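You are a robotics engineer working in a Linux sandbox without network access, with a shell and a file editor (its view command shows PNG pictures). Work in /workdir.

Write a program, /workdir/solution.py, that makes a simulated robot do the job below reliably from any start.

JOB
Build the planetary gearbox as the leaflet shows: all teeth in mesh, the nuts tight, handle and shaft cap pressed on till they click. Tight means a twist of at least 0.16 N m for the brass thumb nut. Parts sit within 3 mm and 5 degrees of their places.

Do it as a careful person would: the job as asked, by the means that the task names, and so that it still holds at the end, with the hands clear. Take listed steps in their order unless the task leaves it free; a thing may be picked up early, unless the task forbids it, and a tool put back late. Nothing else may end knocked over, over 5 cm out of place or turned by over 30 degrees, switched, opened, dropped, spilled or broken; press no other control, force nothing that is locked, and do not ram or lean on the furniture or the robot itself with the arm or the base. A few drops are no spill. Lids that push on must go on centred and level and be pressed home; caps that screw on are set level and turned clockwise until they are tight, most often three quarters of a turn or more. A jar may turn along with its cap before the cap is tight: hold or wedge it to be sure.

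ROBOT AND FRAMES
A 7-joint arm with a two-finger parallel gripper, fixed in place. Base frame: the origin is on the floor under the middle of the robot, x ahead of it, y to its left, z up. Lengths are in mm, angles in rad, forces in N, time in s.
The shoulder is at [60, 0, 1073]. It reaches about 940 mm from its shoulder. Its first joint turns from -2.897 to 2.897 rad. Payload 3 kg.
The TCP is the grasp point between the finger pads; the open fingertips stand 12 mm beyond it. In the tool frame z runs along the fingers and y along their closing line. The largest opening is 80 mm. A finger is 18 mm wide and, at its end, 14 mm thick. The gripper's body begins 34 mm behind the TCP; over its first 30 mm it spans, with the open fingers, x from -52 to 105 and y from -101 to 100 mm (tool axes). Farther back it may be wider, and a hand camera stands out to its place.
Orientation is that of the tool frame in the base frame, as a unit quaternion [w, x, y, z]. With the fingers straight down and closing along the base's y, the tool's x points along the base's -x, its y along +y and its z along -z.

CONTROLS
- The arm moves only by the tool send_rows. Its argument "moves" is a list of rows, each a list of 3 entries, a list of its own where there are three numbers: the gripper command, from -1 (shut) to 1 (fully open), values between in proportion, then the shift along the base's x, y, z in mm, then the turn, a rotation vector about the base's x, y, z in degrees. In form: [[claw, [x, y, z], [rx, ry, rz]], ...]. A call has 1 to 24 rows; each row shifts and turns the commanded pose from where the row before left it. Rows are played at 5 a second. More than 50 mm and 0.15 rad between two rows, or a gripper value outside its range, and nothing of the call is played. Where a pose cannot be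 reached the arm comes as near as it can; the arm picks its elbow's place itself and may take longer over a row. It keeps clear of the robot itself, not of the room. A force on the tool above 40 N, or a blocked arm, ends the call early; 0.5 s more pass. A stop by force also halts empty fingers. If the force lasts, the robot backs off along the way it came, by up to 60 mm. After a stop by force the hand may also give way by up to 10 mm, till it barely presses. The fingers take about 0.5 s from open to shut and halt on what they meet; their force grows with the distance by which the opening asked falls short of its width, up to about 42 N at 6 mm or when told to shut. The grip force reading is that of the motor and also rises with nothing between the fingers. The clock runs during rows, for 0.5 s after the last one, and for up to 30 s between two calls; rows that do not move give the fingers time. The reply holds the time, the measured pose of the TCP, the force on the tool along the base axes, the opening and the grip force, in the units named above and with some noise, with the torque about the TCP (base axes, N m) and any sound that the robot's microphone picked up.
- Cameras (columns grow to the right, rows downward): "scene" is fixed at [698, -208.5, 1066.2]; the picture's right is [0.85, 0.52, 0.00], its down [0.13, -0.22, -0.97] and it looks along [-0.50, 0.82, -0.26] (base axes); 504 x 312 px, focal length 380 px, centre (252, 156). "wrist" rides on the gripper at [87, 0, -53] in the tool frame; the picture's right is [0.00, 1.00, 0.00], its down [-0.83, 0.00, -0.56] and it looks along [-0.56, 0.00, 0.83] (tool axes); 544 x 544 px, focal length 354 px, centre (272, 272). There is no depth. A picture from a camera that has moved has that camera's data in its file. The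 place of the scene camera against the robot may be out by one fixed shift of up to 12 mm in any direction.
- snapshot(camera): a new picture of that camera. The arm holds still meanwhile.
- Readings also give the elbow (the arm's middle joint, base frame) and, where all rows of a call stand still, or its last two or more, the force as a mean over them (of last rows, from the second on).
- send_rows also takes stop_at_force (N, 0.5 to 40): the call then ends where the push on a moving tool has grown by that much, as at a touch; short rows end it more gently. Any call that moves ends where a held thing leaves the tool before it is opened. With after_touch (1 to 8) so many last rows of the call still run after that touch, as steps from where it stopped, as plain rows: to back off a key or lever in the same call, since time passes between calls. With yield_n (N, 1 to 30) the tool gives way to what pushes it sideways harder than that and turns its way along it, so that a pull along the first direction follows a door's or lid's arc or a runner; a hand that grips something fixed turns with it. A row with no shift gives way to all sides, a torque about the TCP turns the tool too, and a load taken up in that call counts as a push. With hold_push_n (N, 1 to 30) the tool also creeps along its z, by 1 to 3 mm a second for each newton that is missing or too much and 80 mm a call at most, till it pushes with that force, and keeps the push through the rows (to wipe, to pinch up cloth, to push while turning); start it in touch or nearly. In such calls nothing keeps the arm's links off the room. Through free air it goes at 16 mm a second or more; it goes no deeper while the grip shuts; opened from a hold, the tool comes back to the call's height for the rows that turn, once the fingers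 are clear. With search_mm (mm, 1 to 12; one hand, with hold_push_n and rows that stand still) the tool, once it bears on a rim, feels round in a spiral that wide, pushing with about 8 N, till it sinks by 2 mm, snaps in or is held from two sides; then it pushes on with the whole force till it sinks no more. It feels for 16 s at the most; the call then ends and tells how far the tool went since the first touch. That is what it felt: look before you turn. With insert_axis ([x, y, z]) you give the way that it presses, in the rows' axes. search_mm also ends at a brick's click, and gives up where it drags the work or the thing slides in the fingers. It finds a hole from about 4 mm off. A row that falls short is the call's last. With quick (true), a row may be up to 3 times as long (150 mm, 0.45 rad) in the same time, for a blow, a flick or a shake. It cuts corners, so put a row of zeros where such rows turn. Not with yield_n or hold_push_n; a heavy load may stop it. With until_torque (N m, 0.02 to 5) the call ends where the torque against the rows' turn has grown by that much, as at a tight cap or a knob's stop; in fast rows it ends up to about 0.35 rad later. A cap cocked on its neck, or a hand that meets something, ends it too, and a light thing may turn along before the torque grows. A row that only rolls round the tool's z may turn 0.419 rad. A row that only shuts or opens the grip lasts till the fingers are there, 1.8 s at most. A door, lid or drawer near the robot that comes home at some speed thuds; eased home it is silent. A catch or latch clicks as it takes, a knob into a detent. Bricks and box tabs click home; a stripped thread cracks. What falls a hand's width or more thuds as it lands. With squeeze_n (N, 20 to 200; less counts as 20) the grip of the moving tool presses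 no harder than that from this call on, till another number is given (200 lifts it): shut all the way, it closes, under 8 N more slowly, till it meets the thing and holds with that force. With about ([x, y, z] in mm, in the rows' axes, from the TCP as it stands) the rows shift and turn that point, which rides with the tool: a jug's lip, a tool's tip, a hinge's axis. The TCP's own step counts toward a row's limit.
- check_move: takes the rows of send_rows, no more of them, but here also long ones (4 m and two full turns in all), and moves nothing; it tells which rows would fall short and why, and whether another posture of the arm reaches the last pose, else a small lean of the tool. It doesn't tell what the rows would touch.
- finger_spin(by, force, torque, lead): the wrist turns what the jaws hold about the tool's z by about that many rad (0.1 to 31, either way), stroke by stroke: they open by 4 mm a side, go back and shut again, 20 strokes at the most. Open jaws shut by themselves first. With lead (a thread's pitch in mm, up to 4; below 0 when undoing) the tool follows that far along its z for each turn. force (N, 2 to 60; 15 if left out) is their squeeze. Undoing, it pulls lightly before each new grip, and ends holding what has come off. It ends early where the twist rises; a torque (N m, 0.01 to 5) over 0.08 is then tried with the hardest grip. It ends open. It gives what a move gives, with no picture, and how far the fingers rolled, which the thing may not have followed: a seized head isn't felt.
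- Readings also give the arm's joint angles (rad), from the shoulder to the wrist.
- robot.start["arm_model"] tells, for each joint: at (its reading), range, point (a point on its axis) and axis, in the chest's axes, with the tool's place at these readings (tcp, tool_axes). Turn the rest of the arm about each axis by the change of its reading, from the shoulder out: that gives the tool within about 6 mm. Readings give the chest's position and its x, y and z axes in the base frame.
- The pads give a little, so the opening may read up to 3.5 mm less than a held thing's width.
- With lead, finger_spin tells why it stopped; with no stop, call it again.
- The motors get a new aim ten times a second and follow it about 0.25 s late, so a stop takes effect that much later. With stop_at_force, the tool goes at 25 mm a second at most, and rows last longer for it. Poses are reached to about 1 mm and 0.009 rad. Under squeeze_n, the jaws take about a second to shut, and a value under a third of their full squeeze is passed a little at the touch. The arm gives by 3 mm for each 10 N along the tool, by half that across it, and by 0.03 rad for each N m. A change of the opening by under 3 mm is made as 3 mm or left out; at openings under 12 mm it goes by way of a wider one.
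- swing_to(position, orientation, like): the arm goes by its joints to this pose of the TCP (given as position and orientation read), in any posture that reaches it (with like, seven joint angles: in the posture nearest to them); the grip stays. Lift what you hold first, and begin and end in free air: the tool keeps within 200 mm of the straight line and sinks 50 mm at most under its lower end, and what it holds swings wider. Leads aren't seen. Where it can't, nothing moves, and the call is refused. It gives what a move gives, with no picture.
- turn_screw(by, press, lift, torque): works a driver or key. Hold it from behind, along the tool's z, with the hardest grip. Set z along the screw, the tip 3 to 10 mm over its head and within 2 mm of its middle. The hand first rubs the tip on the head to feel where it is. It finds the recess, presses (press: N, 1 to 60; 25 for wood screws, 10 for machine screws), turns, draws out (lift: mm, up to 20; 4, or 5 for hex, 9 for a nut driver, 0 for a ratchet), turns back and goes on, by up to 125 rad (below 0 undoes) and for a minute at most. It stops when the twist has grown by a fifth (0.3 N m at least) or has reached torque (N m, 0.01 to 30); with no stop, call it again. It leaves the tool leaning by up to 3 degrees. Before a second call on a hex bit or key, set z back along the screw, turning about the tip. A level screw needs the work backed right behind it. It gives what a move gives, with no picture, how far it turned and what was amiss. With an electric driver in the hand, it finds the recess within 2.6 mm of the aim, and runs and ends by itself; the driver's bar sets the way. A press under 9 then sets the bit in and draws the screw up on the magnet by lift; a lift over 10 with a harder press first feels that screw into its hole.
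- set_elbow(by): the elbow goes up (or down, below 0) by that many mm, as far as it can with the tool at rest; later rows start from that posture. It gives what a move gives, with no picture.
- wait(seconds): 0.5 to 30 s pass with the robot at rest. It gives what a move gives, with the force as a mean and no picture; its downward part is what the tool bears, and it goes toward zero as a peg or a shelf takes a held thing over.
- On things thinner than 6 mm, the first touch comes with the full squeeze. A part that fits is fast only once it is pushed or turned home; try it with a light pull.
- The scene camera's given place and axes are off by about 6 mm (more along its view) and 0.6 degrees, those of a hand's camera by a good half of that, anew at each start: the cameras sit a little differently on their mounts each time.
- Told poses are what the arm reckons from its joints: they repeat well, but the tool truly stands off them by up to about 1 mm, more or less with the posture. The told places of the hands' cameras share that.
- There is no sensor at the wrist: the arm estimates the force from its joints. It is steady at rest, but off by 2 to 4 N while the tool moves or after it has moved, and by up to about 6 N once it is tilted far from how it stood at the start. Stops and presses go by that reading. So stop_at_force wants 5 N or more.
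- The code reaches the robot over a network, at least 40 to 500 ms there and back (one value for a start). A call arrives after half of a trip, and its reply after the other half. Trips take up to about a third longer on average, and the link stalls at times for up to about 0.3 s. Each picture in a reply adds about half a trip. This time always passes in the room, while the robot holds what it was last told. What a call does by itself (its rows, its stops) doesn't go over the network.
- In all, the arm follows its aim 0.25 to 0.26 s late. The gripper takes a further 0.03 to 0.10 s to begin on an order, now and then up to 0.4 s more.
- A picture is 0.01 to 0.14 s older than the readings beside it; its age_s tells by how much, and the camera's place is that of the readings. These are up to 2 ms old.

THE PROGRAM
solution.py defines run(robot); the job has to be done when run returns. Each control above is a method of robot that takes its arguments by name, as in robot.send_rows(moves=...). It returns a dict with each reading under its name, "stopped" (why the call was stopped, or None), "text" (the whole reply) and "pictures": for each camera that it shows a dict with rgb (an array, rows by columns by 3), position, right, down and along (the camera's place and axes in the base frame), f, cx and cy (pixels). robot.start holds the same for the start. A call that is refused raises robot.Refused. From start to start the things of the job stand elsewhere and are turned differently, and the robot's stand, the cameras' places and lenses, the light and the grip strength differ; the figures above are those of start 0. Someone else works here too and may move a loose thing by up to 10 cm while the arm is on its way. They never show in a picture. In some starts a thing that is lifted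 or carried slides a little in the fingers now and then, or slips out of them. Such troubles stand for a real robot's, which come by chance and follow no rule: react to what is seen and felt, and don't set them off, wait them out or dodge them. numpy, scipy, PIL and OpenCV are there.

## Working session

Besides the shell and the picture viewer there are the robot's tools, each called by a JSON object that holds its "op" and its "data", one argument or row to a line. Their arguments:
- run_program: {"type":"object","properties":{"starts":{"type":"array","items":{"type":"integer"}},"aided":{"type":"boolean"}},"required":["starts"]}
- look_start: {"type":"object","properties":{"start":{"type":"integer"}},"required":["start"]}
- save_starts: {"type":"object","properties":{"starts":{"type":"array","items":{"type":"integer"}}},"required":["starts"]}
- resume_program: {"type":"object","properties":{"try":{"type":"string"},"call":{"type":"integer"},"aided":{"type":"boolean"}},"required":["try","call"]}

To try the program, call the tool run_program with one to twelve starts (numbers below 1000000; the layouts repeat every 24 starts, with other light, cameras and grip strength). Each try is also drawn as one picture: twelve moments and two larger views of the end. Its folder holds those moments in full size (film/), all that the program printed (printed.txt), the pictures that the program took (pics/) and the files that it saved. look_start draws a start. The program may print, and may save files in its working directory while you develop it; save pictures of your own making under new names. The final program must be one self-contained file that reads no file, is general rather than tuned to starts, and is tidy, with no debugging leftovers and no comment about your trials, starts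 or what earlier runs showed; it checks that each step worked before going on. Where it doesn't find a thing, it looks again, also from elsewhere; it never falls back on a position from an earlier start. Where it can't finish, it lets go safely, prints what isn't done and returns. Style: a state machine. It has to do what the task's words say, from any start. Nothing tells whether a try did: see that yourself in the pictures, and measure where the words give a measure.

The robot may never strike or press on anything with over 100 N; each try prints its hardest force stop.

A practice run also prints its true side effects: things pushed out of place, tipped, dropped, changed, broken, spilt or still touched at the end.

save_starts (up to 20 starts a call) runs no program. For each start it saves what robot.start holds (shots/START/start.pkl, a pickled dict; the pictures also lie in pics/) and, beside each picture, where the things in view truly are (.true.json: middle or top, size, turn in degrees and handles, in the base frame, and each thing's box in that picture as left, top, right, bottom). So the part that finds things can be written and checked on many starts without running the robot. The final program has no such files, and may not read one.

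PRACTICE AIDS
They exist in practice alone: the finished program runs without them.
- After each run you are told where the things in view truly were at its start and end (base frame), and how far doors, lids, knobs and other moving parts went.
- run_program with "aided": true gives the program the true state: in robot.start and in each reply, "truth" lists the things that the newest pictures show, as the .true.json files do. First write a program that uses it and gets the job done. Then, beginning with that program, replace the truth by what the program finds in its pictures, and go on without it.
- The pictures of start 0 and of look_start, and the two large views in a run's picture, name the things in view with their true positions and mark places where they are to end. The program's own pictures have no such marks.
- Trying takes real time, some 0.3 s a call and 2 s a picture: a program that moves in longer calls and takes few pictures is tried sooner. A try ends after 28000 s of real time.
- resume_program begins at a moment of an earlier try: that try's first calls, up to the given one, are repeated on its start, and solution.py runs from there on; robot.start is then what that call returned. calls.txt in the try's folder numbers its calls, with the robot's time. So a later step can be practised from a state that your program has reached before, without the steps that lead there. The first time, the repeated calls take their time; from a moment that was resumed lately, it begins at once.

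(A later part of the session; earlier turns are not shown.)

View /workdir/pics/scenes.png

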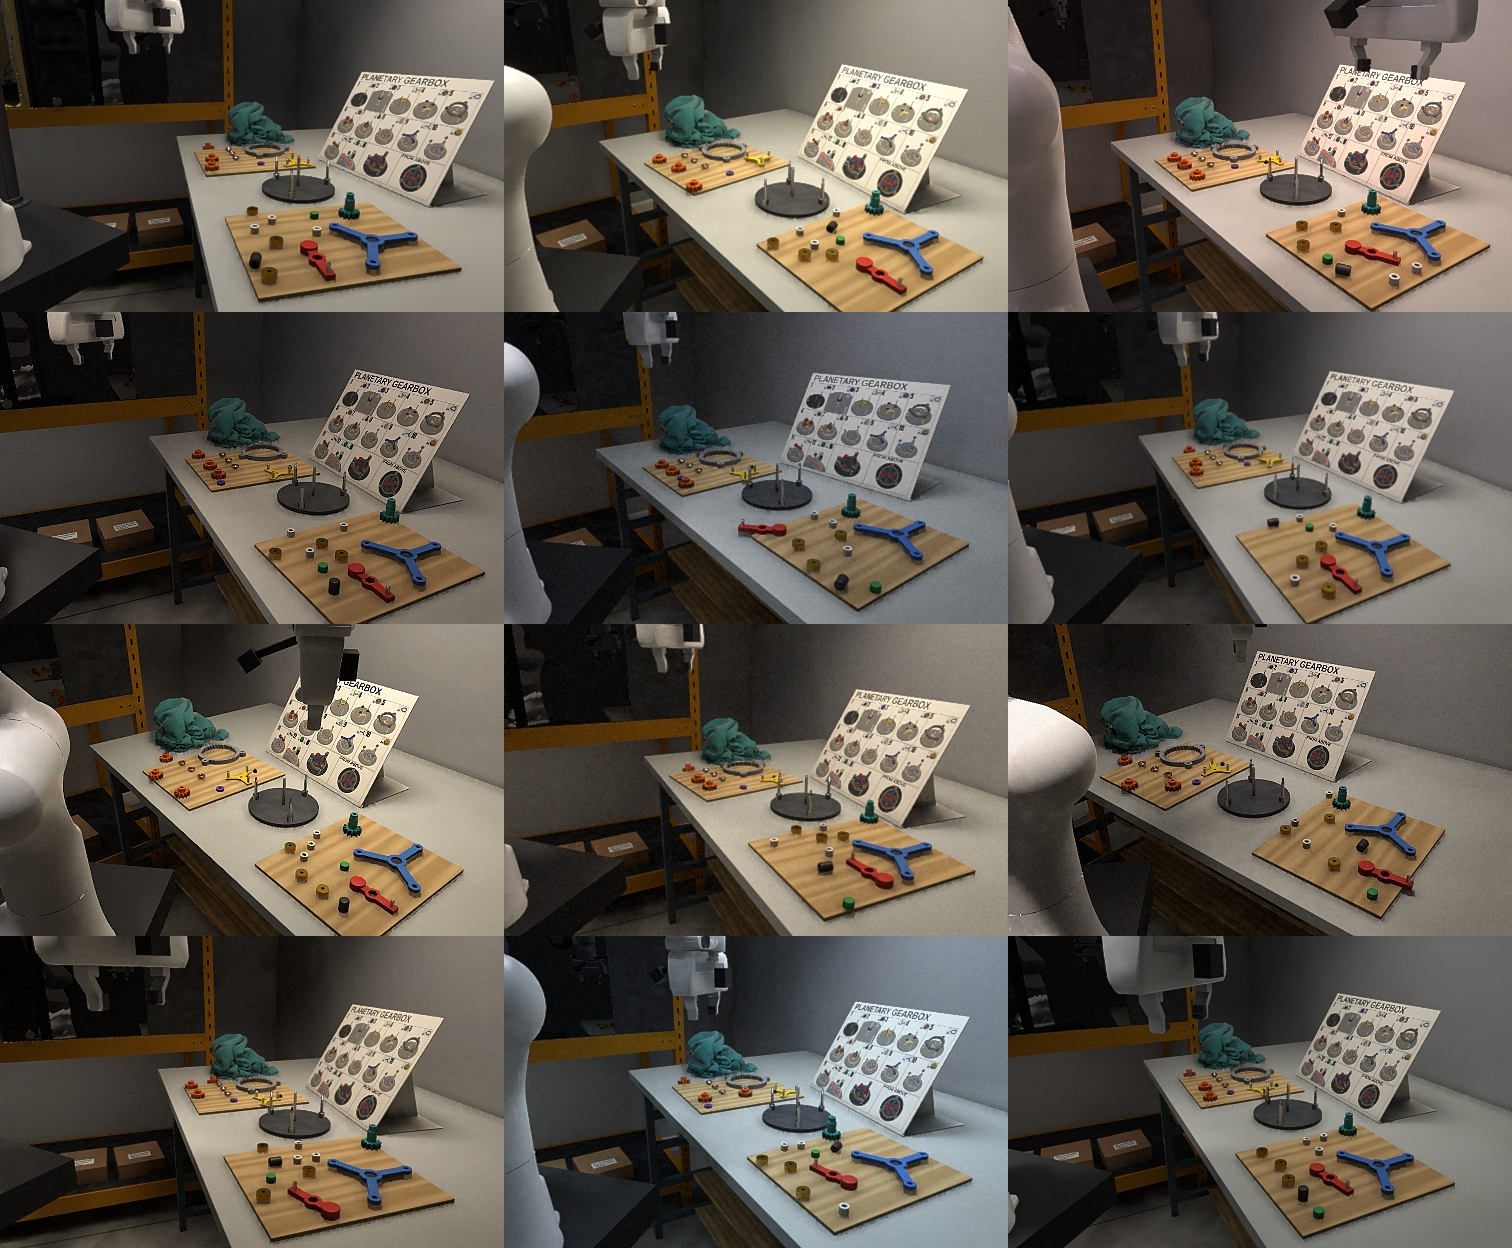

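View /workdir/pics/wrists.png

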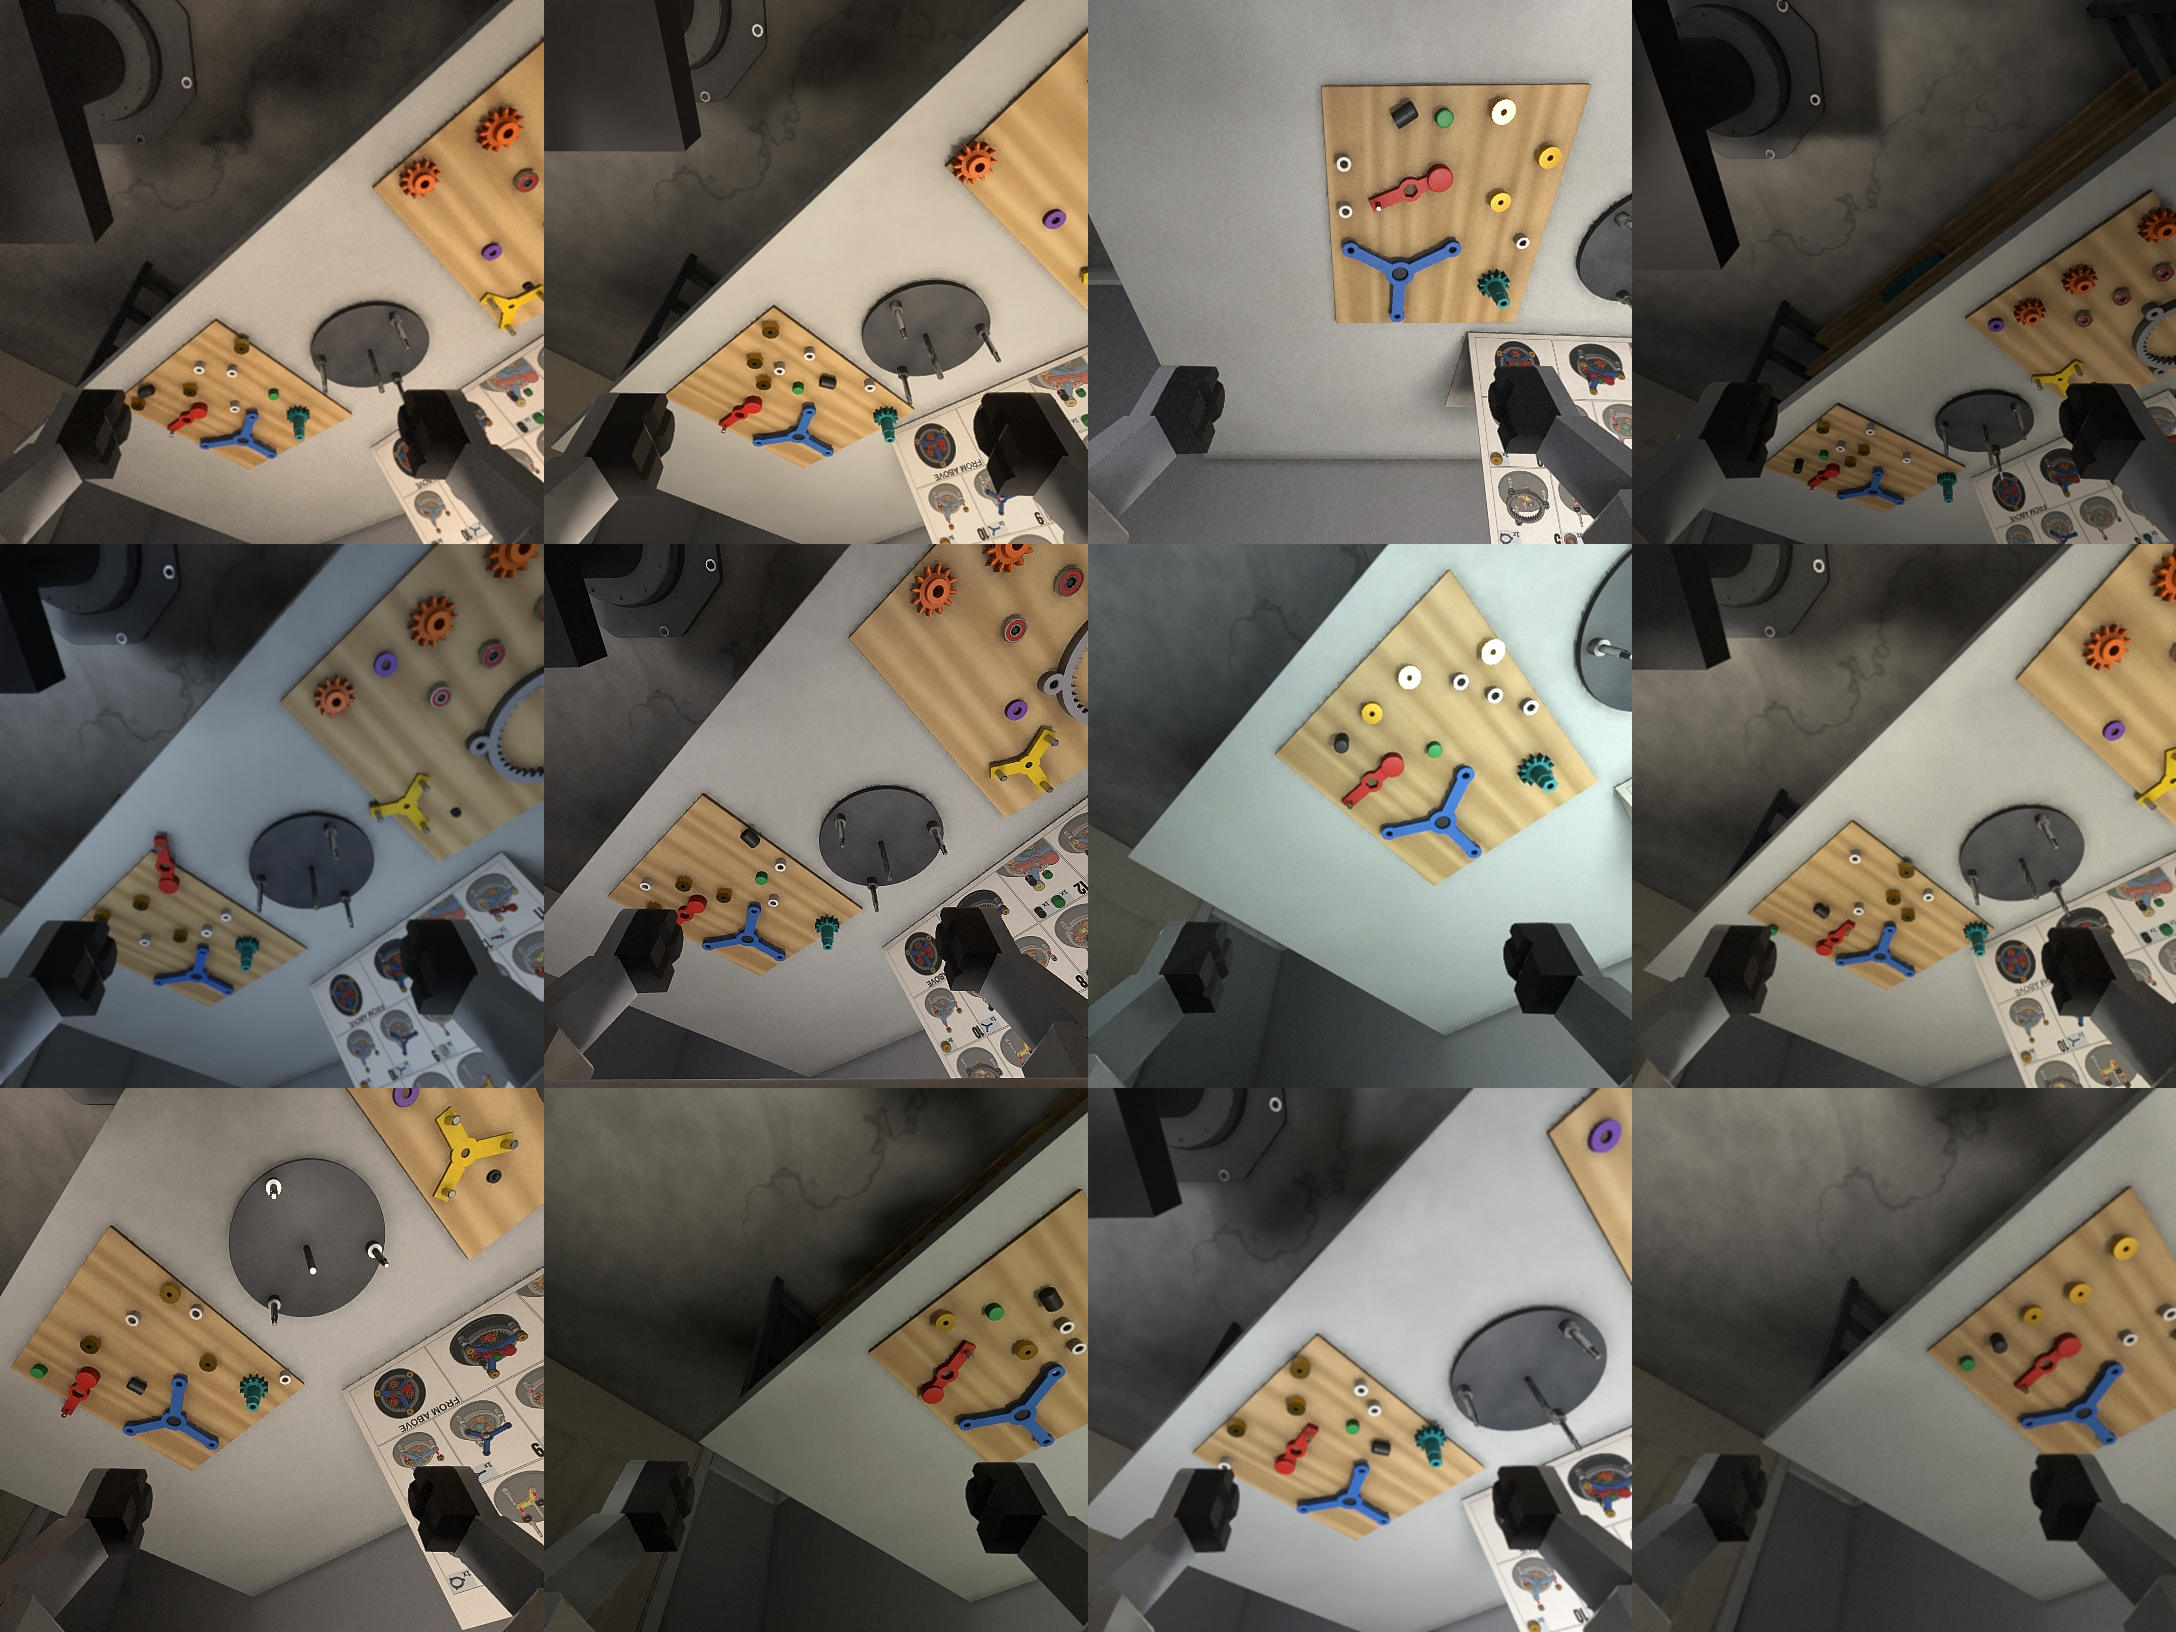

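```bash
mkdir -p /workdir/dev; cd /workdir; cat > dev/lib0.py <<'EOF'
import numpy as np, pickle, json
from scipy.spatial.transform import Rotation as Rot
def q2R(q): return Rot.from_quat([q[1],q[2],q[3],q[0]]).as_matrix()
def R2q(R):
    q=Rot.from_matrix(R).as_quat(); return [float(q[3]),float(q[0]),float(q[1]),float(q[2])]
def Rz(a): return Rot.from_euler('z',a,degrees=True).as_matrix()
def Ry(a): return Rot.from_euler('y',a,degrees=True).as_matrix()
R0=np.diag([-1.,1,-1])
def down(yaw,pitch=0): return Rz(yaw)@Ry(-pitch)@R0
CAM=np.array([87,0,-53.]); ALONG=np.array([-.56,0,.83]); ALONG/=np.linalg.norm(ALONG)
class Arm:
    def __init__(s,robot):
        s.r=robot; s.last=robot.start; s.p=np.array(robot.start['position'],float); s.R=q2R(robot.start['orientation']); s.g=1.; s.n=0
    def rows(s,p,R,step=45,ang=8):
        d=np.array(p,float)-s.p; rv=Rot.from_matrix(R@s.R.T).as_rotvec(degrees=True)
        n=max(1,int(np.ceil(max(np.linalg.norm(d)/step,np.linalg.norm(rv)/ang))))
        return [[s.g,(d/n).tolist(),(rv/n).tolist()]]*n
    def go(s,p,R=None,step=45,**k):
        R=s.R if R is None else R
        rows=s.rows(p,R,step)
        for i in range(0,len(rows),24):
            s.last=s.r.send_rows(moves=rows[i:i+24],**k)
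        s.p=np.array(p,float); s.R=R
        print('go',np.round(p,1),'err',np.round(np.array(s.last['position'])-p,2),'rot',np.round(Rot.from_matrix(q2R(s.last['orientation'])@R.T).as_rotvec(degrees=True),2),s.last['stopped'],s.last['clock'],s.last['force'],list(s.last.get('pictures',{})))
        return s.last
    def look(s,t,dist,yaw,pitch):
        R=down(yaw,pitch); p=np.array(t,float)-R@(CAM+dist*ALONG)
        s.go(p,R); return s.snap()
    def snap(s,cam='wrist'):
        r=s.r.snapshot(camera=cam); s.n+=1
        pickle.dump(r,open(f'snap{s.n:03d}.pkl','wb')); return r
EOF
cat dev/lib0.py > solution.py; cat >> solution.py <<'EOF'
def run(robot):
    a=Arm(robot)
    a.go([250,490,1060],down(45))
    print(a.last['text'])
    r=a.snap(); print(r['text'])
    a.look([490,733,860],420,45,15)
    a.look([490,733,860],320,45,15)
    a.go([300,500,1060],down(45))
    a.look([340,583,760],330,45,-25)
    a.look([110,730,750],360,80,-25)
    a.look([470,340,750],360,30,-25)
    print(robot.check_move(moves=[[1,[0,0,-100],[0,0,0]],[1,[500,0,0],[0,0,0]]]))
EOF
```

```text
(no output)
```

{"op": "run_program", "data": {
  "starts": [0],
  "aided": true
}}

```text
start 0: the program ran to its end; ended at 18 s after 14 calls; force stops 0; side effects: none; picture: runs/002_start0/film.png
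truly, at the start (base frame, mm): gearbox foot middle [340.0, 583.0, 783.0], turned -47.0 degrees; thrust collar middle [166.0, 706.0, 752.0], turned 135.0 degrees; planet carrier middle [249.0, 755.0, 760.0], turned -18.0 degrees; ring gear middle [111.0, 844.0, 755.0], turned -43.0 degrees; planet gear middle [-84.0, 781.0, 756.0], turned -99.0 degrees; planet gear middle [23.0, 661.0, 760.0], turned 8.0 degrees; planet bearing middle [76.0, 709.0, 755.0], turned -43.0 degrees; planet gear middle [74.0, 593.0, 760.0], turned 55.0 degrees; sun gear middle [497.0, 483.0, 773.0], turned -101.0 degrees; gearbox bridge middle [581.0, 397.0, 758.0], turned -45.0 degrees; spacer sleeve middle [374.0, 324.0, 755.0], turned -79.0 degrees; spacer sleeve middle [382.0, 375.0, 755.0], turned 143.0 degrees; spacer sleeve middle [473.0, 374.0, 755.0], turned -48.0 degrees; gearbox crank middle [509.0, 287.0, 760.0], turned -45.0 degrees; brass thumb nut middle [328.0, 392.0, 754.0], turned 154.0 degrees; brass thumb nut middle [467.0, 211.0, 754.0], turned 121.0 degrees
truly, at the end (base frame, mm): gearbox foot middle [340.0, 583.0, 783.0], turned -47.0 degrees; thrust collar middle [166.0, 706.0, 752.0], turned 135.0 degrees; planet carrier middle [249.0, 755.0, 760.0], turned -18.0 degrees; ring gear middle [111.0, 844.0, 755.0], turned -43.0 degrees; planet gear middle [-84.0, 781.0, 756.0], turned -99.0 degrees; planet gear middle [23.0, 661.0, 760.0], turned 8.0 degrees; planet gear middle [74.0, 593.0, 760.0], turned 55.0 degrees; sun gear middle [497.0, 483.0, 773.0], turned -101.0 degrees; gearbox bridge middle [581.0, 397.0, 758.0], turned -45.0 degrees; spacer sleeve middle [374.0, 324.0, 755.0], turned -79.0 degrees; spacer sleeve middle [382.0, 375.0, 755.0],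 turned 143.0 degrees; spacer sleeve middle [473.0, 374.0, 755.0], turned -48.0 degrees; gearbox crank middle [509.0, 287.0, 760.0], turned -45.0 degrees; brass thumb nut middle [328.0, 392.0, 754.0], turned 154.0 degrees; brass thumb nut middle [467.0, 211.0, 754.0], turned 121.0 degrees; brass thumb nut middle [429.0, 303.0, 754.0], turned 110.0 degrees
no clear posture reaches the last pose from here)', 'would fall short': 'row 2 (row 2: the arm is stretched; short by 338.0 mm and 0.0 rad; no clear posture reaches the last pose from here)', 'truth': [{'name': 'gearbox foot', 'centre': [340.0, 583.0, 783.0], 'size': [176.0, 176.0, 86.0], 'yaw': -47.0, 'tilt': 0, 'foot_top_z': [740.0, 826.0]}, {'name': 'thrust collar', 'centre': [166.0, 706.0, 752.0], 'size': [22.0, 21.0, 8.0], 'yaw': 135.0, 'tilt': 0, 'foot_top_z': [748.0, 756.0]}, {'name': 'planet carrier', 'centre': [249.0, 755.0, 760.0], 'size': [84.0, 73.0, 24.0], 'yaw': -18.0, 'tilt': 0, 'foot_top_z': [748.0, 772.0]}, {'name': 'ring gear', 'centre': [111.0, 844.0, 755.0], 'size': [150.0, 151.0, 14.0], 'yaw': -43.0, 'tilt': 0, 'foot_top_z': [748.0, 762.0]}, {'name': 'planet gear', 'centre': [-84.0, 781.0, 756.0], 'size': [41.0, 41.0, 24.0], 'yaw': -99.0, 'tilt': 14, 'foot_top_z': [738.0, 775.0]}, {'name': 'planet gear', 'centre': [23.0, 661.0, 760.0], 'size': [41.0, 41.0, 24.0], 'yaw': 8.0, 'tilt': 0, 'foot_top_z': [748.0, 771.0]}, {'name': 'planet gear', 'centre': [74.0, 593.0, 760.0], 'size': [41.0, 41.0, 24.0], 'yaw': 55.0, 'tilt': 0, 'foot_top_z': [748.0, 771.0]}, {'name': 'sun gear', 'centre': [497.0, 483.0, 773.0], 'size': [41.0, 41.0, 50.0], 'yaw': -101.0, 'tilt': 0, 'foot_top_z': [748.0, 797.0]}, {'name': 'gearbox bridge', 'centre': [581.0, 397.0, 758.0], 'size': [150.0, 133.0, 8.0], 'yaw': -45.0, 'tilt': 0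, 'foot_top_z': [754.0, 762.0]}, {'name': 'spacer sleeve', 'centre': [374.0, 324.0, 755.0], 'size': [16.0, 16.0, 14.0], 'yaw': -79.0, 'tilt': 0, 'foot_top_z': [748.0, 762.0]}, {'name': 'spacer sleeve', 'centre': [382.0, 375.0, 755.0], 'size': [16.0, 16.0, 14.0], 'yaw': 143.0, 'tilt': 0, 'foot_top_z': [748.0, 762.0]}, {'name': 'spacer sleeve', 'centre': [473.0, 374.0, 755.0], 'size': [16.0, 16.0, 14.0], 'yaw': -48.0, 'tilt': 0, 'foot_top_z': [748.0, 762.0]}, {'name': 'gearbox crank', 'centre': [509.0, 287.0, 760.0], 'size': [98.0, 29.0, 24.0], 'yaw': -45.0, 'tilt': 0, 'foot_top_z': [748.0, 772.0]}, {'name': 'brass thumb nut', 'centre': [328.0, 392.0, 754.0], 'size': [24.0, 24.0, 13.0], 'yaw': 154.0, 'tilt': 0, 'foot_top_z': [748.0, 761.0]}, {'name': 'brass thumb nut', 'centre': [467.0, 211.0, 754.0], 'size': [24.0, 24.0, 13.0], 'yaw': 121.0, 'tilt': 0, 'foot_top_z': [748.0, 761.0]}, {'name': 'brass thumb nut', 'centre': [429.0, 303.0, 754.0], 'size': [24.0, 24.0, 13.0], 'yaw': 110.0, 'tilt': 0, 'foot_top_z': [748.0, 761.0]}], 'pictures': {}}
```

```bash
cd /workdir; ls runs/002_start0 runs/002_start0/pics; head -c 3500 runs/002_start0/printed.txt; cat runs/002_start0/calls.txt | cut -c1-200; python3 -c "
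import pickle,cv2
r=pickle.load(open('runs/002_start0/snap002.pkl','rb'))
im=r['pictures']['wrist']['rgb'][::-1,::-1,::-1]
cv2.imwrite('pics/a.png',cv2.resize(im,None,fx=2,fy=2,interpolation=cv2.INTER_CUBIC))
"
```

```text
runs/002_start0:
calls.txt
film
film.png
pics
printed.txt
snap001.pkl
snap002.pkl
snap003.pkl
snap004.pkl
snap005.pkl
snap006.pkl
solution.py

runs/002_start0/pics:
000_scene.json
000_scene.png
000_wrist.json
000_wrist.png
002_wrist.json
002_wrist.png
004_wrist.json
004_wrist.png
007_wrist.json
007_wrist.png
010_wrist.json
010_wrist.png
013_wrist.json
013_wrist.png
015_wrist.json
015_wrist.png
go [ 250  490 1060] err [-1.  -0.5 -0.1] rot [-0.11 -0.04  0.03] None 2.6 [1.5, -1.2, 0.9] []
clock: 2.6
position: [249.0, 489.5, 1059.9]
orientation: [0.0, -0.383, 0.924, -0.001]
force: [1.5, -1.2, 0.9]
ft_torque: [0.09, 0.06, -0.13]
finger_gap: 80.1
gripper_force: 0.0
joint angles: [0.92, -0.058, 0.281, 2.164, 0.017, 1.033, 0.405]
elbow: [78.9, 62.0, 1393.1]
joints allow a turn about the tool's z of: [1.571, -4.014]
chest position: [-0.0, -0.0, 1072.8]
chest axes: [[1.0, 0.0, 0.0], [0.0, 1.0, 0.0], [0.0, 0.0, 1.0]]
taken
go [ 335.   578.  1106.8] err [-0.96 -0.16  0.57] rot [-0.27  0.08 -0.06] None 4.2 [-0.9, -2.3, 0.3] []
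go [ 388.3  631.3 1041.2] err [-0.23 -0.73 -0.13] rot [-0.08 -0.08 -0.06] None 6.6 [-0.1, 0.4, -0.4] []
go [ 300  500 1060] err [ 0.   0.3 -0.5] rot [0.11 0.04 0.03] None 9.1 [-1.1, -2.6, 1.8] []
go [ 343.4  586.4 1001.1] err [-0.18  0.52  0.27] rot [ 0.03 -0.1   0.05] None 10.9 [-0.6, -1.5, 0.3] []
go [ 110.   730.1 1020.8] err [ 74.28 -46.39  -6.86] rot [  0.22  -0.1  -11.44] None 13.3 [0.0, -1.6, 0.3] []
go [ 470.1  340.  1020.8] err [ 74.62 -47.24  -6.56] rot [ -0.    -0.08 -11.49] None 17.2 [-0.8, -1.2, 0.5] []
{'stopped': None, 'text': 'would fall short: row 2 (row 2: the arm is stretched; short by 338.0 mm and 0.0 rad; no clear posture reaches the last pose from here)', 'would fall short': 'row 2 (row 2: the arm is stretched; short by 338.0 mm and 0.0 rad; no clear posture reaches the last pose from here)', 'truth': [{'name': 'gearbox foot', 'centre': [340.0, 583.0, 783.0], 'size': [176.0, 176.0, 86.0], 'yaw': -47.0, 'tilt': 0, 'foot_top_z': [740.0, 826.0]}, {'name': 'thrust collar', 'centre': [166.0, 706.0, 752.0], 'size': [22.0, 21.0, 8.0], 'yaw': 135.0, 'tilt': 0, 'foot_top_z': [748.0, 756.0]}, {'name': 'planet carrier', 'centre': [249.0, 755.0, 760.0], 'size': [84.0, 73.0, 24.0], 'yaw': -18.0, 'tilt': 0, 'foot_top_z': [748.0, 772.0]}, {'name': 'ring gear', 'centre': [111.0, 844.0, 755.0], 'size': [150.0, 151.0, 14.0], 'yaw': -43.0, 'tilt': 0, 'foot_top_z': [748.0, 762.0]}, {'name': 'planet gear', 'centre': [-84.0, 781.0, 756.0], 'size': [41.0, 41.0, 24.0], 'yaw': -99.0, 'tilt': 14, 'foot_top_z': [738.0, 775.0]}, {'name': 'planet gear', 'centre': [23.0, 661.0, 760.0], 'size': [41.0, 41.0, 24.0], 'yaw': 8.0, 'tilt': 0, 'foot_top_z': [748.0, 771.0]}, {'name': 'planet gear', 'centre': [74.0, 593.0, 760.0], 'size': [41.0, 41.0, 24.0], 'yaw': 55.0, 'tilt': 0, 'foot_top_z':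 [748.0, 771.0]}, {'name': 'sun gear', 'centre': [497.0, 483.0, 773.0], 'size': [41.0, 41.0, 50.0], 'yaw': -101.0, 'tilt': 0, 'foot_top_z': [748.0, 797.0]}, {'name': 'gearbox bridge', 'centre': [581.0, 397.0, 758.0], 'size': [150.0, 133.0, 8.0], 'yaw': -45.0, 'tilt': 0, 'foot_top_z': [754.0, 762.0]}, {'name': 'spacer sleeve', 'centre': [374.0, 324.0, 755.0], 'size': [16.0, 16.0, 14.0], 'yaw': -79.0, 'tilt': 0, 'foot_top_z': [748.0, 762.0]}, {'name': 'spacer sleeve', 'centre': [382.0, 375.0, 755.0], 'size': [16.0, 16.0, 14.0], 'yaw': 143.0, 'tilt': 0, 'foot_top_z': [748.0, 762.0]}, {'name': 'spacer sleeve', 'centre': [473.0, 374.0, 755.0], 'size': [16.0, 16.0, 14.0], 'yaw': -48.0, 'tilt': 0, 'foot_top_z': [748.0, 762.0]}, {'name': 'gearbox crank', 'centre': [509.0, 287.0, 760.0], 'size': [98.0, 29.0, 24.0], 'yaw': -45.0, 'tilt': 0, 'foot_top_z': [748.0, 772.0]}, {'name': 'brass thumb nut', 'centre': [328.0, 392.0, 754.0], 'size': [24.0, 24.0, 13.0], 'yaw': 154.0, 'tilt': 0, 'foot_top_z': [748.0, 761.0]}, {'name': 'brass thumb nut', 'centre': [41 2.6 s send_rows
2 2.8 s snapshot
3 4.2 s send_rows
4 4.4 s snapshot
5 6.6 s send_rows
6 6.8 s snapshot
7 9.1 s send_rows
8 10.9 s send_rows
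9 11.1 s snapshot
10 13.3 s send_rows
11 13.5 s snapshot
12 17.2 s send_rows
13 17.4 s snapshot
14 17.7 s check_move
```

View /workdir/pics/a.png

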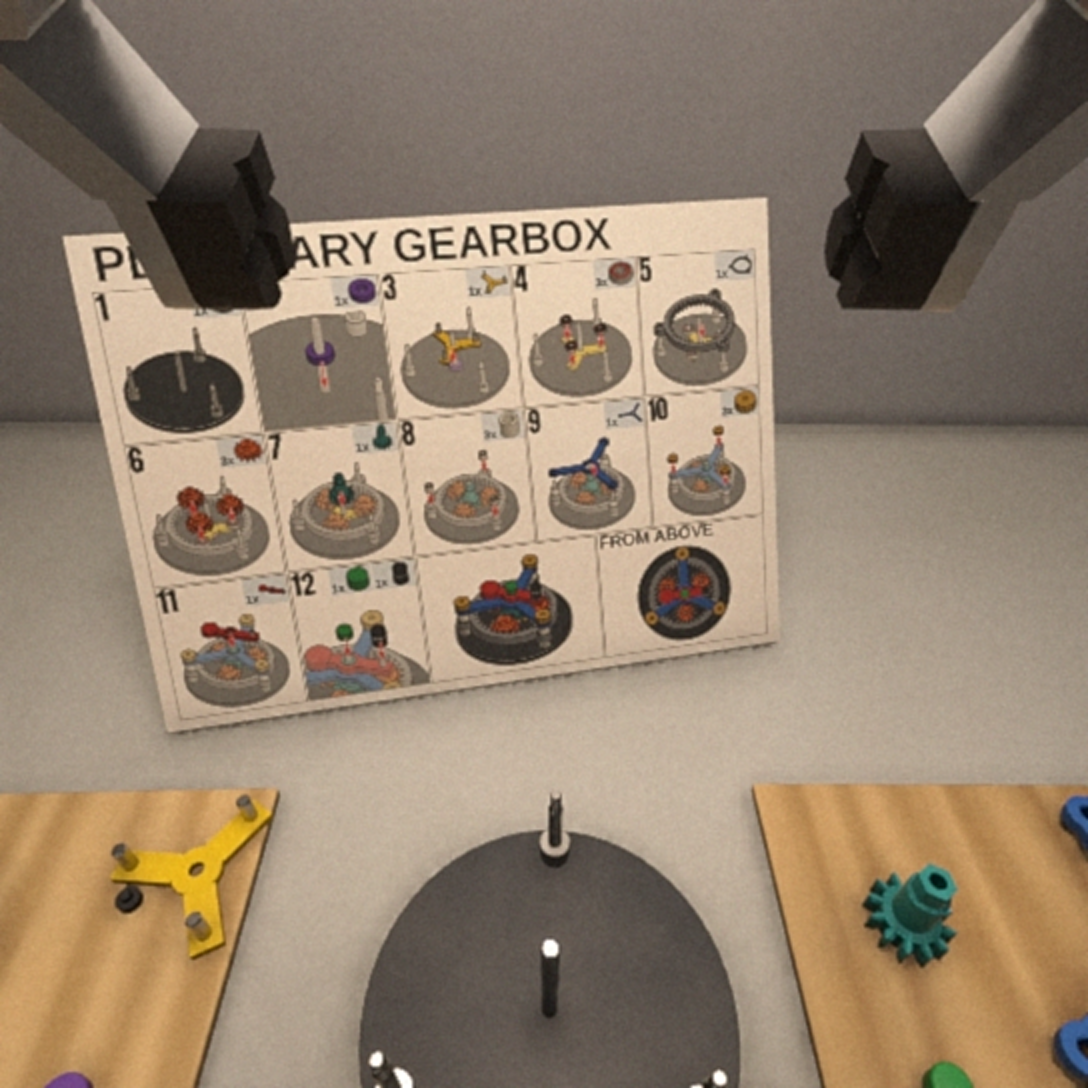

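```bash
cd /workdir; python3 -c "
import pickle,cv2,numpy as np
r=pickle.load(open('runs/002_start0/snap003.pkl','rb'))
im=r['pictures']['wrist']['rgb'][::-1,::-1,::-1]
cv2.imwrite('pics/a.png',cv2.resize(im[60:440,0:440],None,fx=3,fy=3,interpolation=cv2.INTER_CUBIC))
ims=[]
for i in (4,5,6):
    r=pickle.load(open(f'runs/002_start0/snap00{i}.pkl','rb'))
    print({k:v for k,v in r.items() if k not in('pictures','truth')})
    ims.append(r['pictures']['wrist']['rgb'][::-1,::-1,::-1])
cv2.imwrite('pics/b.png',np.hstack(ims))
"
```

```text
{'stopped': None, 'text': 'taken', 'taken': ''}
{'stopped': None, 'text': 'taken', 'taken': ''}
{'stopped': None, 'text': 'taken', 'taken': ''}
```

View /workdir/pics/a.png

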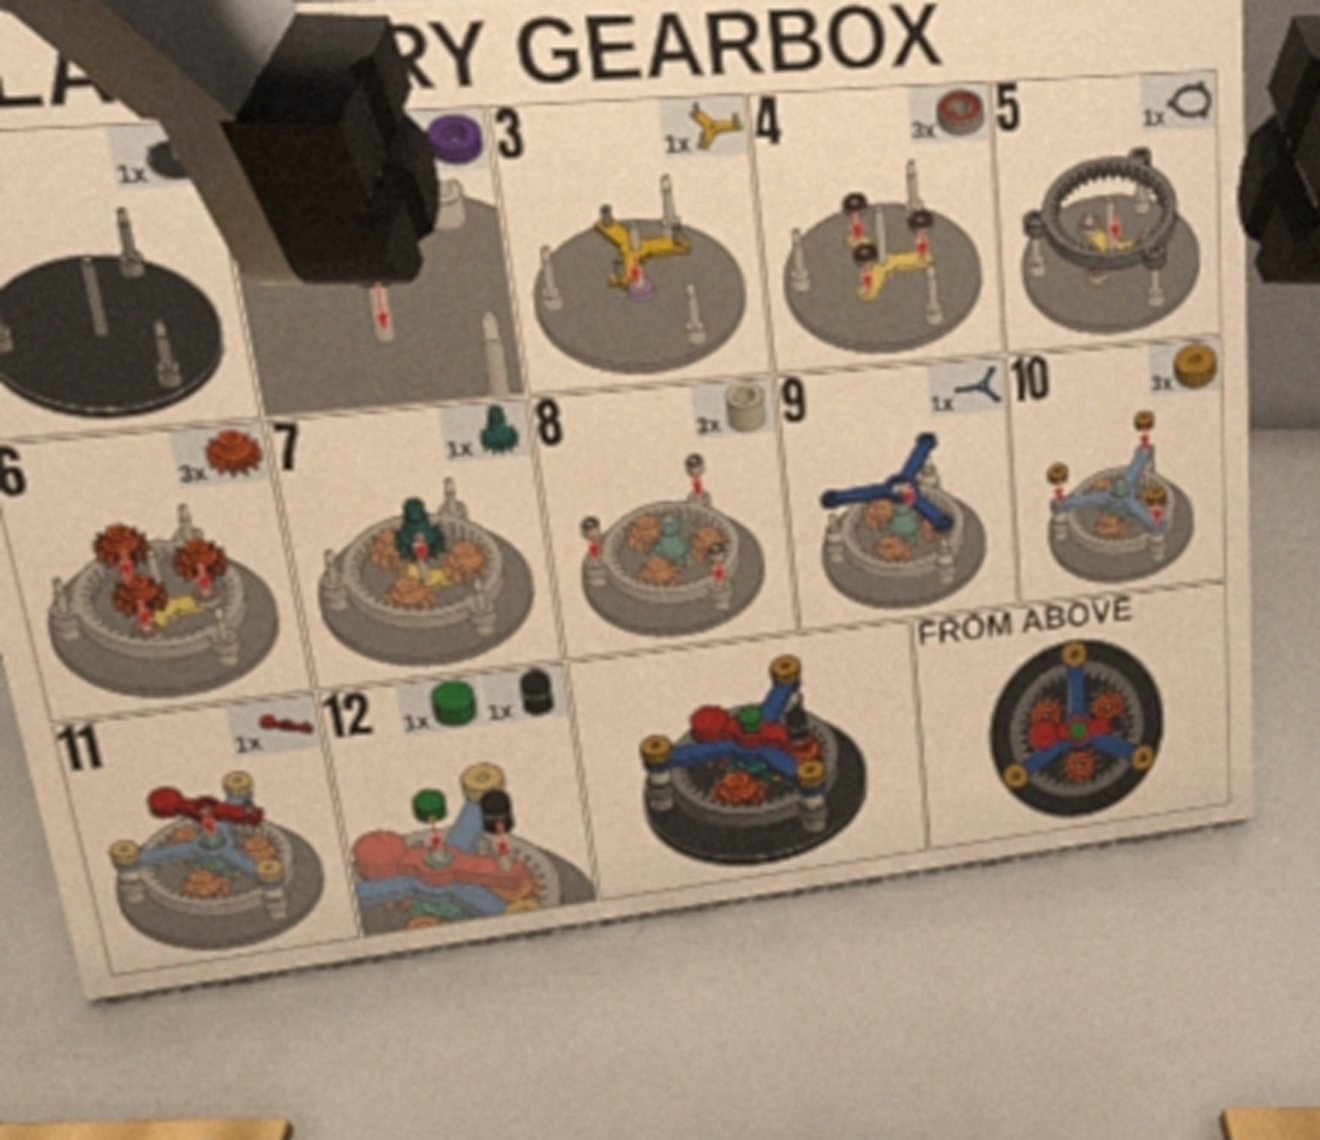

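View /workdir/pics/b.png

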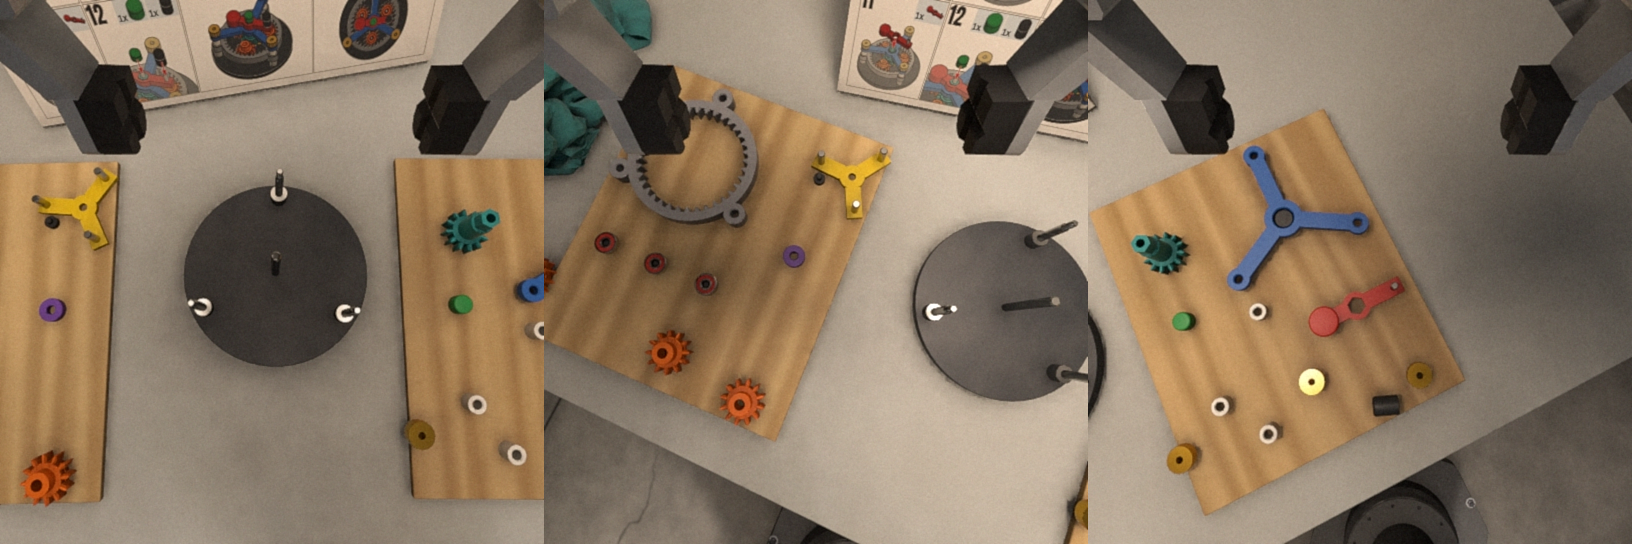

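```bash
cd /workdir
python3 -c "
import pickle,sys,numpy as np
sys.path.insert(0,'dev')
from lib0 import *
np.set_printoptions(precision=4,suppress=True,linewidth=200)
for s in range(12):
    d=pickle.load(open(f'shots/{s}/start.pkl','rb'))
    R=q2R(d['orientation']); p=np.array(d['position']); w=d['pictures']['wrist']; sc=d['pictures']['scene']
    print(s,p,d['orientation'],d['chest position'],'cam',(R.T@(w['position']-p)).round(1),R.T@w['right'],R.T@w['along'],w['f'],w['cx'],w['cy'],sc['f'],sc['position'], d['finger_gap'])
    print('    ',d['joint angles'])
"
python3 - <<'EOF'
import json,numpy as np
for s in range(12):
    seen={}
    for c in ('wrist','scene'):
        for t in json.load(open(f'/workdir/shots/{s}/pics/000_{c}.true.json'))['things']:
            seen[(t['name'],tuple(t['centre']))]=t
    out=[]
    for t in seen.values():
        r=np.hypot(t['centre'][0]-60,t['centre'][1])
        if r>720 or t['name']=='gearbox foot': out.append((t['name'].split()[-1],int(r)))
        if t['name']=='gearbox foot':
            out.append(('posts',[int(np.hypot(t['centre'][0]-60+76*np.cos(np.radians(t['yaw']+90+120*k)),t['centre'][1]+76*np.sin(np.radians(t['yaw']+90+120*k)))) for k in range(3)]))
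    print(s,out)
EOF
```

```text
0 [  32.5  432.1 1073.2] [0.0, 0.0, 1.0, 0.0] [-0.0, -0.0, 1072.8] cam [ 87.1   0.2 -53. ] [-0.001   1.      0.0014] [-0.5621 -0.0017  0.8271] 354.0 272.0 272.0 379.7 [ 698.  -208.5 1066.2] 80.1
     [1.063, -0.405, 0.534, 2.429, 0.229, 1.077, 1.45]
1 [ 141.9  351.4 1065.9] [0.0, 0.0, 1.0, 0.0] [-0.0, 0.3, 1073.0] cam [ 86.4   0.  -53.8] [-0.0003  1.     -0.001 ] [-0.5616  0.0007  0.8275] 354.0 272.0 272.0 428.6 [ 494.7 -424.2 1191.5] 80.0
     [1.34, -0.581, 0.002, 2.646, 0.002, 1.077, 1.34]
2 [ 506.6 -131.2 1087.9] [0.0, 0.0, 1.0, 0.0] [-0.1, -0.1, 1072.9] cam [ 86.5   0.5 -53.8] [-0.0012  1.     -0.0005] [-0.5628 -0.0002  0.8266] 354.0 272.0 272.0 427.2 [  56.3 -515.6 1162.4] 80.0
     [-0.009, -0.269, -0.26, 2.311, -0.077, 1.093, -0.223]
3 [  -9.5  457.7 1074.6] [-0.001, -0.003, 1.0, -0.002] [-0.1, 0.0, 1072.9] cam [ 86.5   0.1 -53.3] [-0.0011  1.     -0.0018] [-0.5627  0.0009  0.8267] 354.0 272.0 272.0 427.7 [ 708.2 -346.  1189.9] 80.0
     [0.876, -0.363, 0.787, 2.33, 0.288, 1.094, 1.487]
4 [ 140.4  456.2 1069.2] [0.0, 0.001, 1.0, -0.002] [-0.1, -0.0, 1073.1] cam [ 86.3  -0.1 -53.5] [ 0.0002  1.     -0.0016] [-0.5622  0.0014  0.8269] 354.0 272.0 272.0 395.2 [ 491.4 -395.5 1134.3] 79.9
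     [1.374, -0.246, 0.021, 2.347, 0.007, 1.044, 1.393]
5 [ 171.1  468.3 1087.2] [0.0, 0.0, 1.0, 0.0] [-0.0, -0.0, 1072.9] cam [ 86.5   0.4 -53.3] [-0.0013  1.      0.001 ] [-0.5619 -0.0015  0.8272] 354.0 272.0 272.0 367.1 [ 575.8 -290.4 1174.3] 80.0
     [1.33, -0.209, 0.007, 2.262, 0.002, 1.089, 1.337]
6 [ 412.4  167.6 1101.3] [0.0, 0.001, 1.0, -0.002] [-0.0, -0.0, 1072.8] cam [ 87.   -0.1 -53.4] [ 0.0007  1.     -0.001 ] [-0.5612  0.0012  0.8277] 354.0 272.0 272.0 410.9 [ 395.6 -405.3 1285.5] 79.9
     [0.394, -0.51, 0.045, 2.498, 0.021, 1.154, 0.428]
7 [ 168.1  429.7 1085.6] [0.0, 0.001, 1.0, 0.0] [0.1, 0.0, 1073.1] cam [ 86.3   0.6 -53.4] [0.0012 1.     0.    ] [-0.5633  0.0007  0.8262] 354.0 272.0 272.0 403.2 [ 624.9 -336.6 1114.2] 79.9
     [1.306, -0.325, 0.017, 2.381, 0.007, 1.086, 1.319]
8 [ 351.3  395.2 1097.4] [-0.001, 0.0, 1.0, -0.001] [0.0, -0.0, 1073.0] cam [ 87.    0.2 -53.2] [ 0.0009  1.     -0.0002] [-0.562   0.0007  0.8272] 354.0 272.0 272.0 418.6 [ 310.3 -441.6 1257.1] 79.9
     [0.935, -0.188, 0.0, 2.213, 0.0, 1.119, 0.935]
9 [ 454.3  104.7 1070.1] [0.0, -0.002, 1.0, -0.003] [0.1, -0.1, 1072.8] cam [ 86.7   0.2 -53.4] [-0.0001  1.     -0.0018] [-0.562   0.0014  0.8272] 354.0 272.0 272.0 386.6 [ 791.1 -241.  1097.7] 80.1
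     [0.222, -0.422, 0.038, 2.51, 0.012, 1.056, 0.246]
10 [ 182.5  404.5 1024.6] [0.0, 0.0, 1.0, 0.0] [-0.2, 0.0, 1072.9] cam [ 86.7   0.7 -53.4] [-0.0003  1.     -0.0003] [-0.5615  0.      0.8275] 354.0 272.0 272.0 395.1 [ 505.4 -313.1 1110.6] 79.9
     [1.271, -0.319, 0.005, 2.541, 0.002, 0.92, 1.276]
11 [ 388.   133.5 1066.2] [0.0, 0.001, 1.0, 0.0] [-0.1, -0.1, 1073.0] cam [ 86.6  -0.3 -53.7] [0.0013 1.     0.001 ] [-0.5621  0.      0.827 ] 354.0 272.0 272.0 378.3 [ 631.2 -281.  1152.2] 80.0
     [0.45, -0.606, -0.059, 2.662, -0.038, 1.086, 0.421]
0 [('foot', 646), ('posts', [718, 639, 589]), ('carrier', 778), ('gear', 845), ('gear', 794)]
1 [('foot', 613), ('posts', [540, 640, 668]), ('carrier', 761), ('gear', 790)]
2 [('foot', 644), ('posts', [711, 647, 580]), ('carrier', 792), ('gear', 835), ('gear', 743), ('bearing', 742)]
3 [('foot', 737), ('posts', [742, 671, 803]), ('carrier', 769), ('gear', 866), ('bearing', 786), ('gear', 747), ('bearing', 753), ('bearing', 723), ('gear', 820), ('bridge', 782)]
4 [('foot', 618), ('posts', [692, 598, 570]), ('gear', 778)]
5 [('foot', 655), ('posts', [579, 691, 701]), ('carrier', 764), ('gear', 807), ('gear', 763)]
6 [('foot', 568), ('posts', [642, 550, 520]), ('gear', 767)]
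7 [('foot', 694), ('posts', [769, 669, 650]), ('carrier', 784), ('gear', 848), ('gear', 773), ('gear', 751)]
8 [('foot', 539), ('posts', [470, 552, 601])]
9 [('foot', 729), ('posts', [804, 705, 684]), ('carrier', 773), ('gear', 861), ('gear', 814), ('gear', 723), ('gear', 818), ('bridge', 771)]
10 [('foot', 661), ('posts', [732, 656, 602]), ('carrier', 807), ('gear', 853), ('gear', 800), ('gear', 726)]
11 [('foot', 678), ('posts', [747, 678, 616]), ('carrier', 755), ('gear', 855), ('gear', 775), ('gear', 724)]
```

```bash
cd /workdir; cat dev/lib0.py > solution.py; cat >> solution.py <<'EOF'
def az(p): return np.degrees(np.arctan2(p[1],p[0]-60))
def run(robot):
    a=Arm(robot)
    F=np.array([340,583,0.])
    a.go([300,520,920],down(60))
    # ring of views round the foot
    for yaw in (-45,0,45,90,135,180,225):
        a.look(F+[0,0,770],215,yaw,0)
    for yaw in (225,150,75,0):
        a.look(F+[0,0,790],160,yaw,0)
    a.go(a.p+[0,0,60])
    a.look(F+[0,0,770],200,60,-25)
    a.go([250,560,930],down(60))
    a.look(F+[0,0,780],215,45,25)
    a.look(F+[0,0,780],215,100,25)
    a.go([250,560,900],down(60))
    # pure roll
    for yaw in (60,0,120,60):
        a.go([250,560,900],down(yaw)); a.snap()
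    # small moves
    for d in ([0.3,0,0],[0.3,0,0],[0.3,0,0],[0,0.5,0],[0,0.5,0],[0,-1,0],[-1,0,0],[0,0,-0.5],[0,0,-0.5],[0,0,0],[0,0,0],[0,0,0],[0,0,-20],[0,0,0],[0,0,20],[0,0,0]):
        a.go(a.p+d)
    parts={'collar':(166,706,752,125),'carrier':(249,755,758,150),'planet':(23,661,760,130),'bearing':(76,709,755,120),'ring':(111,844,755,230),
           'sun':(497,483,773,140),'bridge':(581,397,758,200),'sleeve':(473,374,755,120),'crank':(509,287,758,150),'nut':(429,303,754,120)}
    for n,(x,y,z,d) in parts.items():
        print(n,a.n+1)
        A=az((x,y))
        far=np.hypot(x-60,y)>760
        for yaw,pitch in (((A-40,10),(A,10),(A+40,10),(A,30)) if far else ((A-80,0),(A+80,0),(A,-20),(A,30))):
            R=down(yaw,pitch); p=np.array([x,y,z])-R@(CAM+(d+(25 if pitch==30 else 0))*ALONG)
            a.go([a.p[0],a.p[1],880]); a.go([p[0],p[1],880],R); a.go(p,R); a.snap()
    a.go([a.p[0],a.p[1],880])
    a.look([450,250,755],200,30,0)
    a.look([440,440,755],200,45,0)
    a.go([300,520,920],down(60))
    for g in (0.5,0,-0.5,-1):
        a.g=g; a.go(a.p); a.go(a.p); print(a.last['finger_gap'],a.last['gripper_force']); a.snap()
EOF
```

```text
(no output)
```

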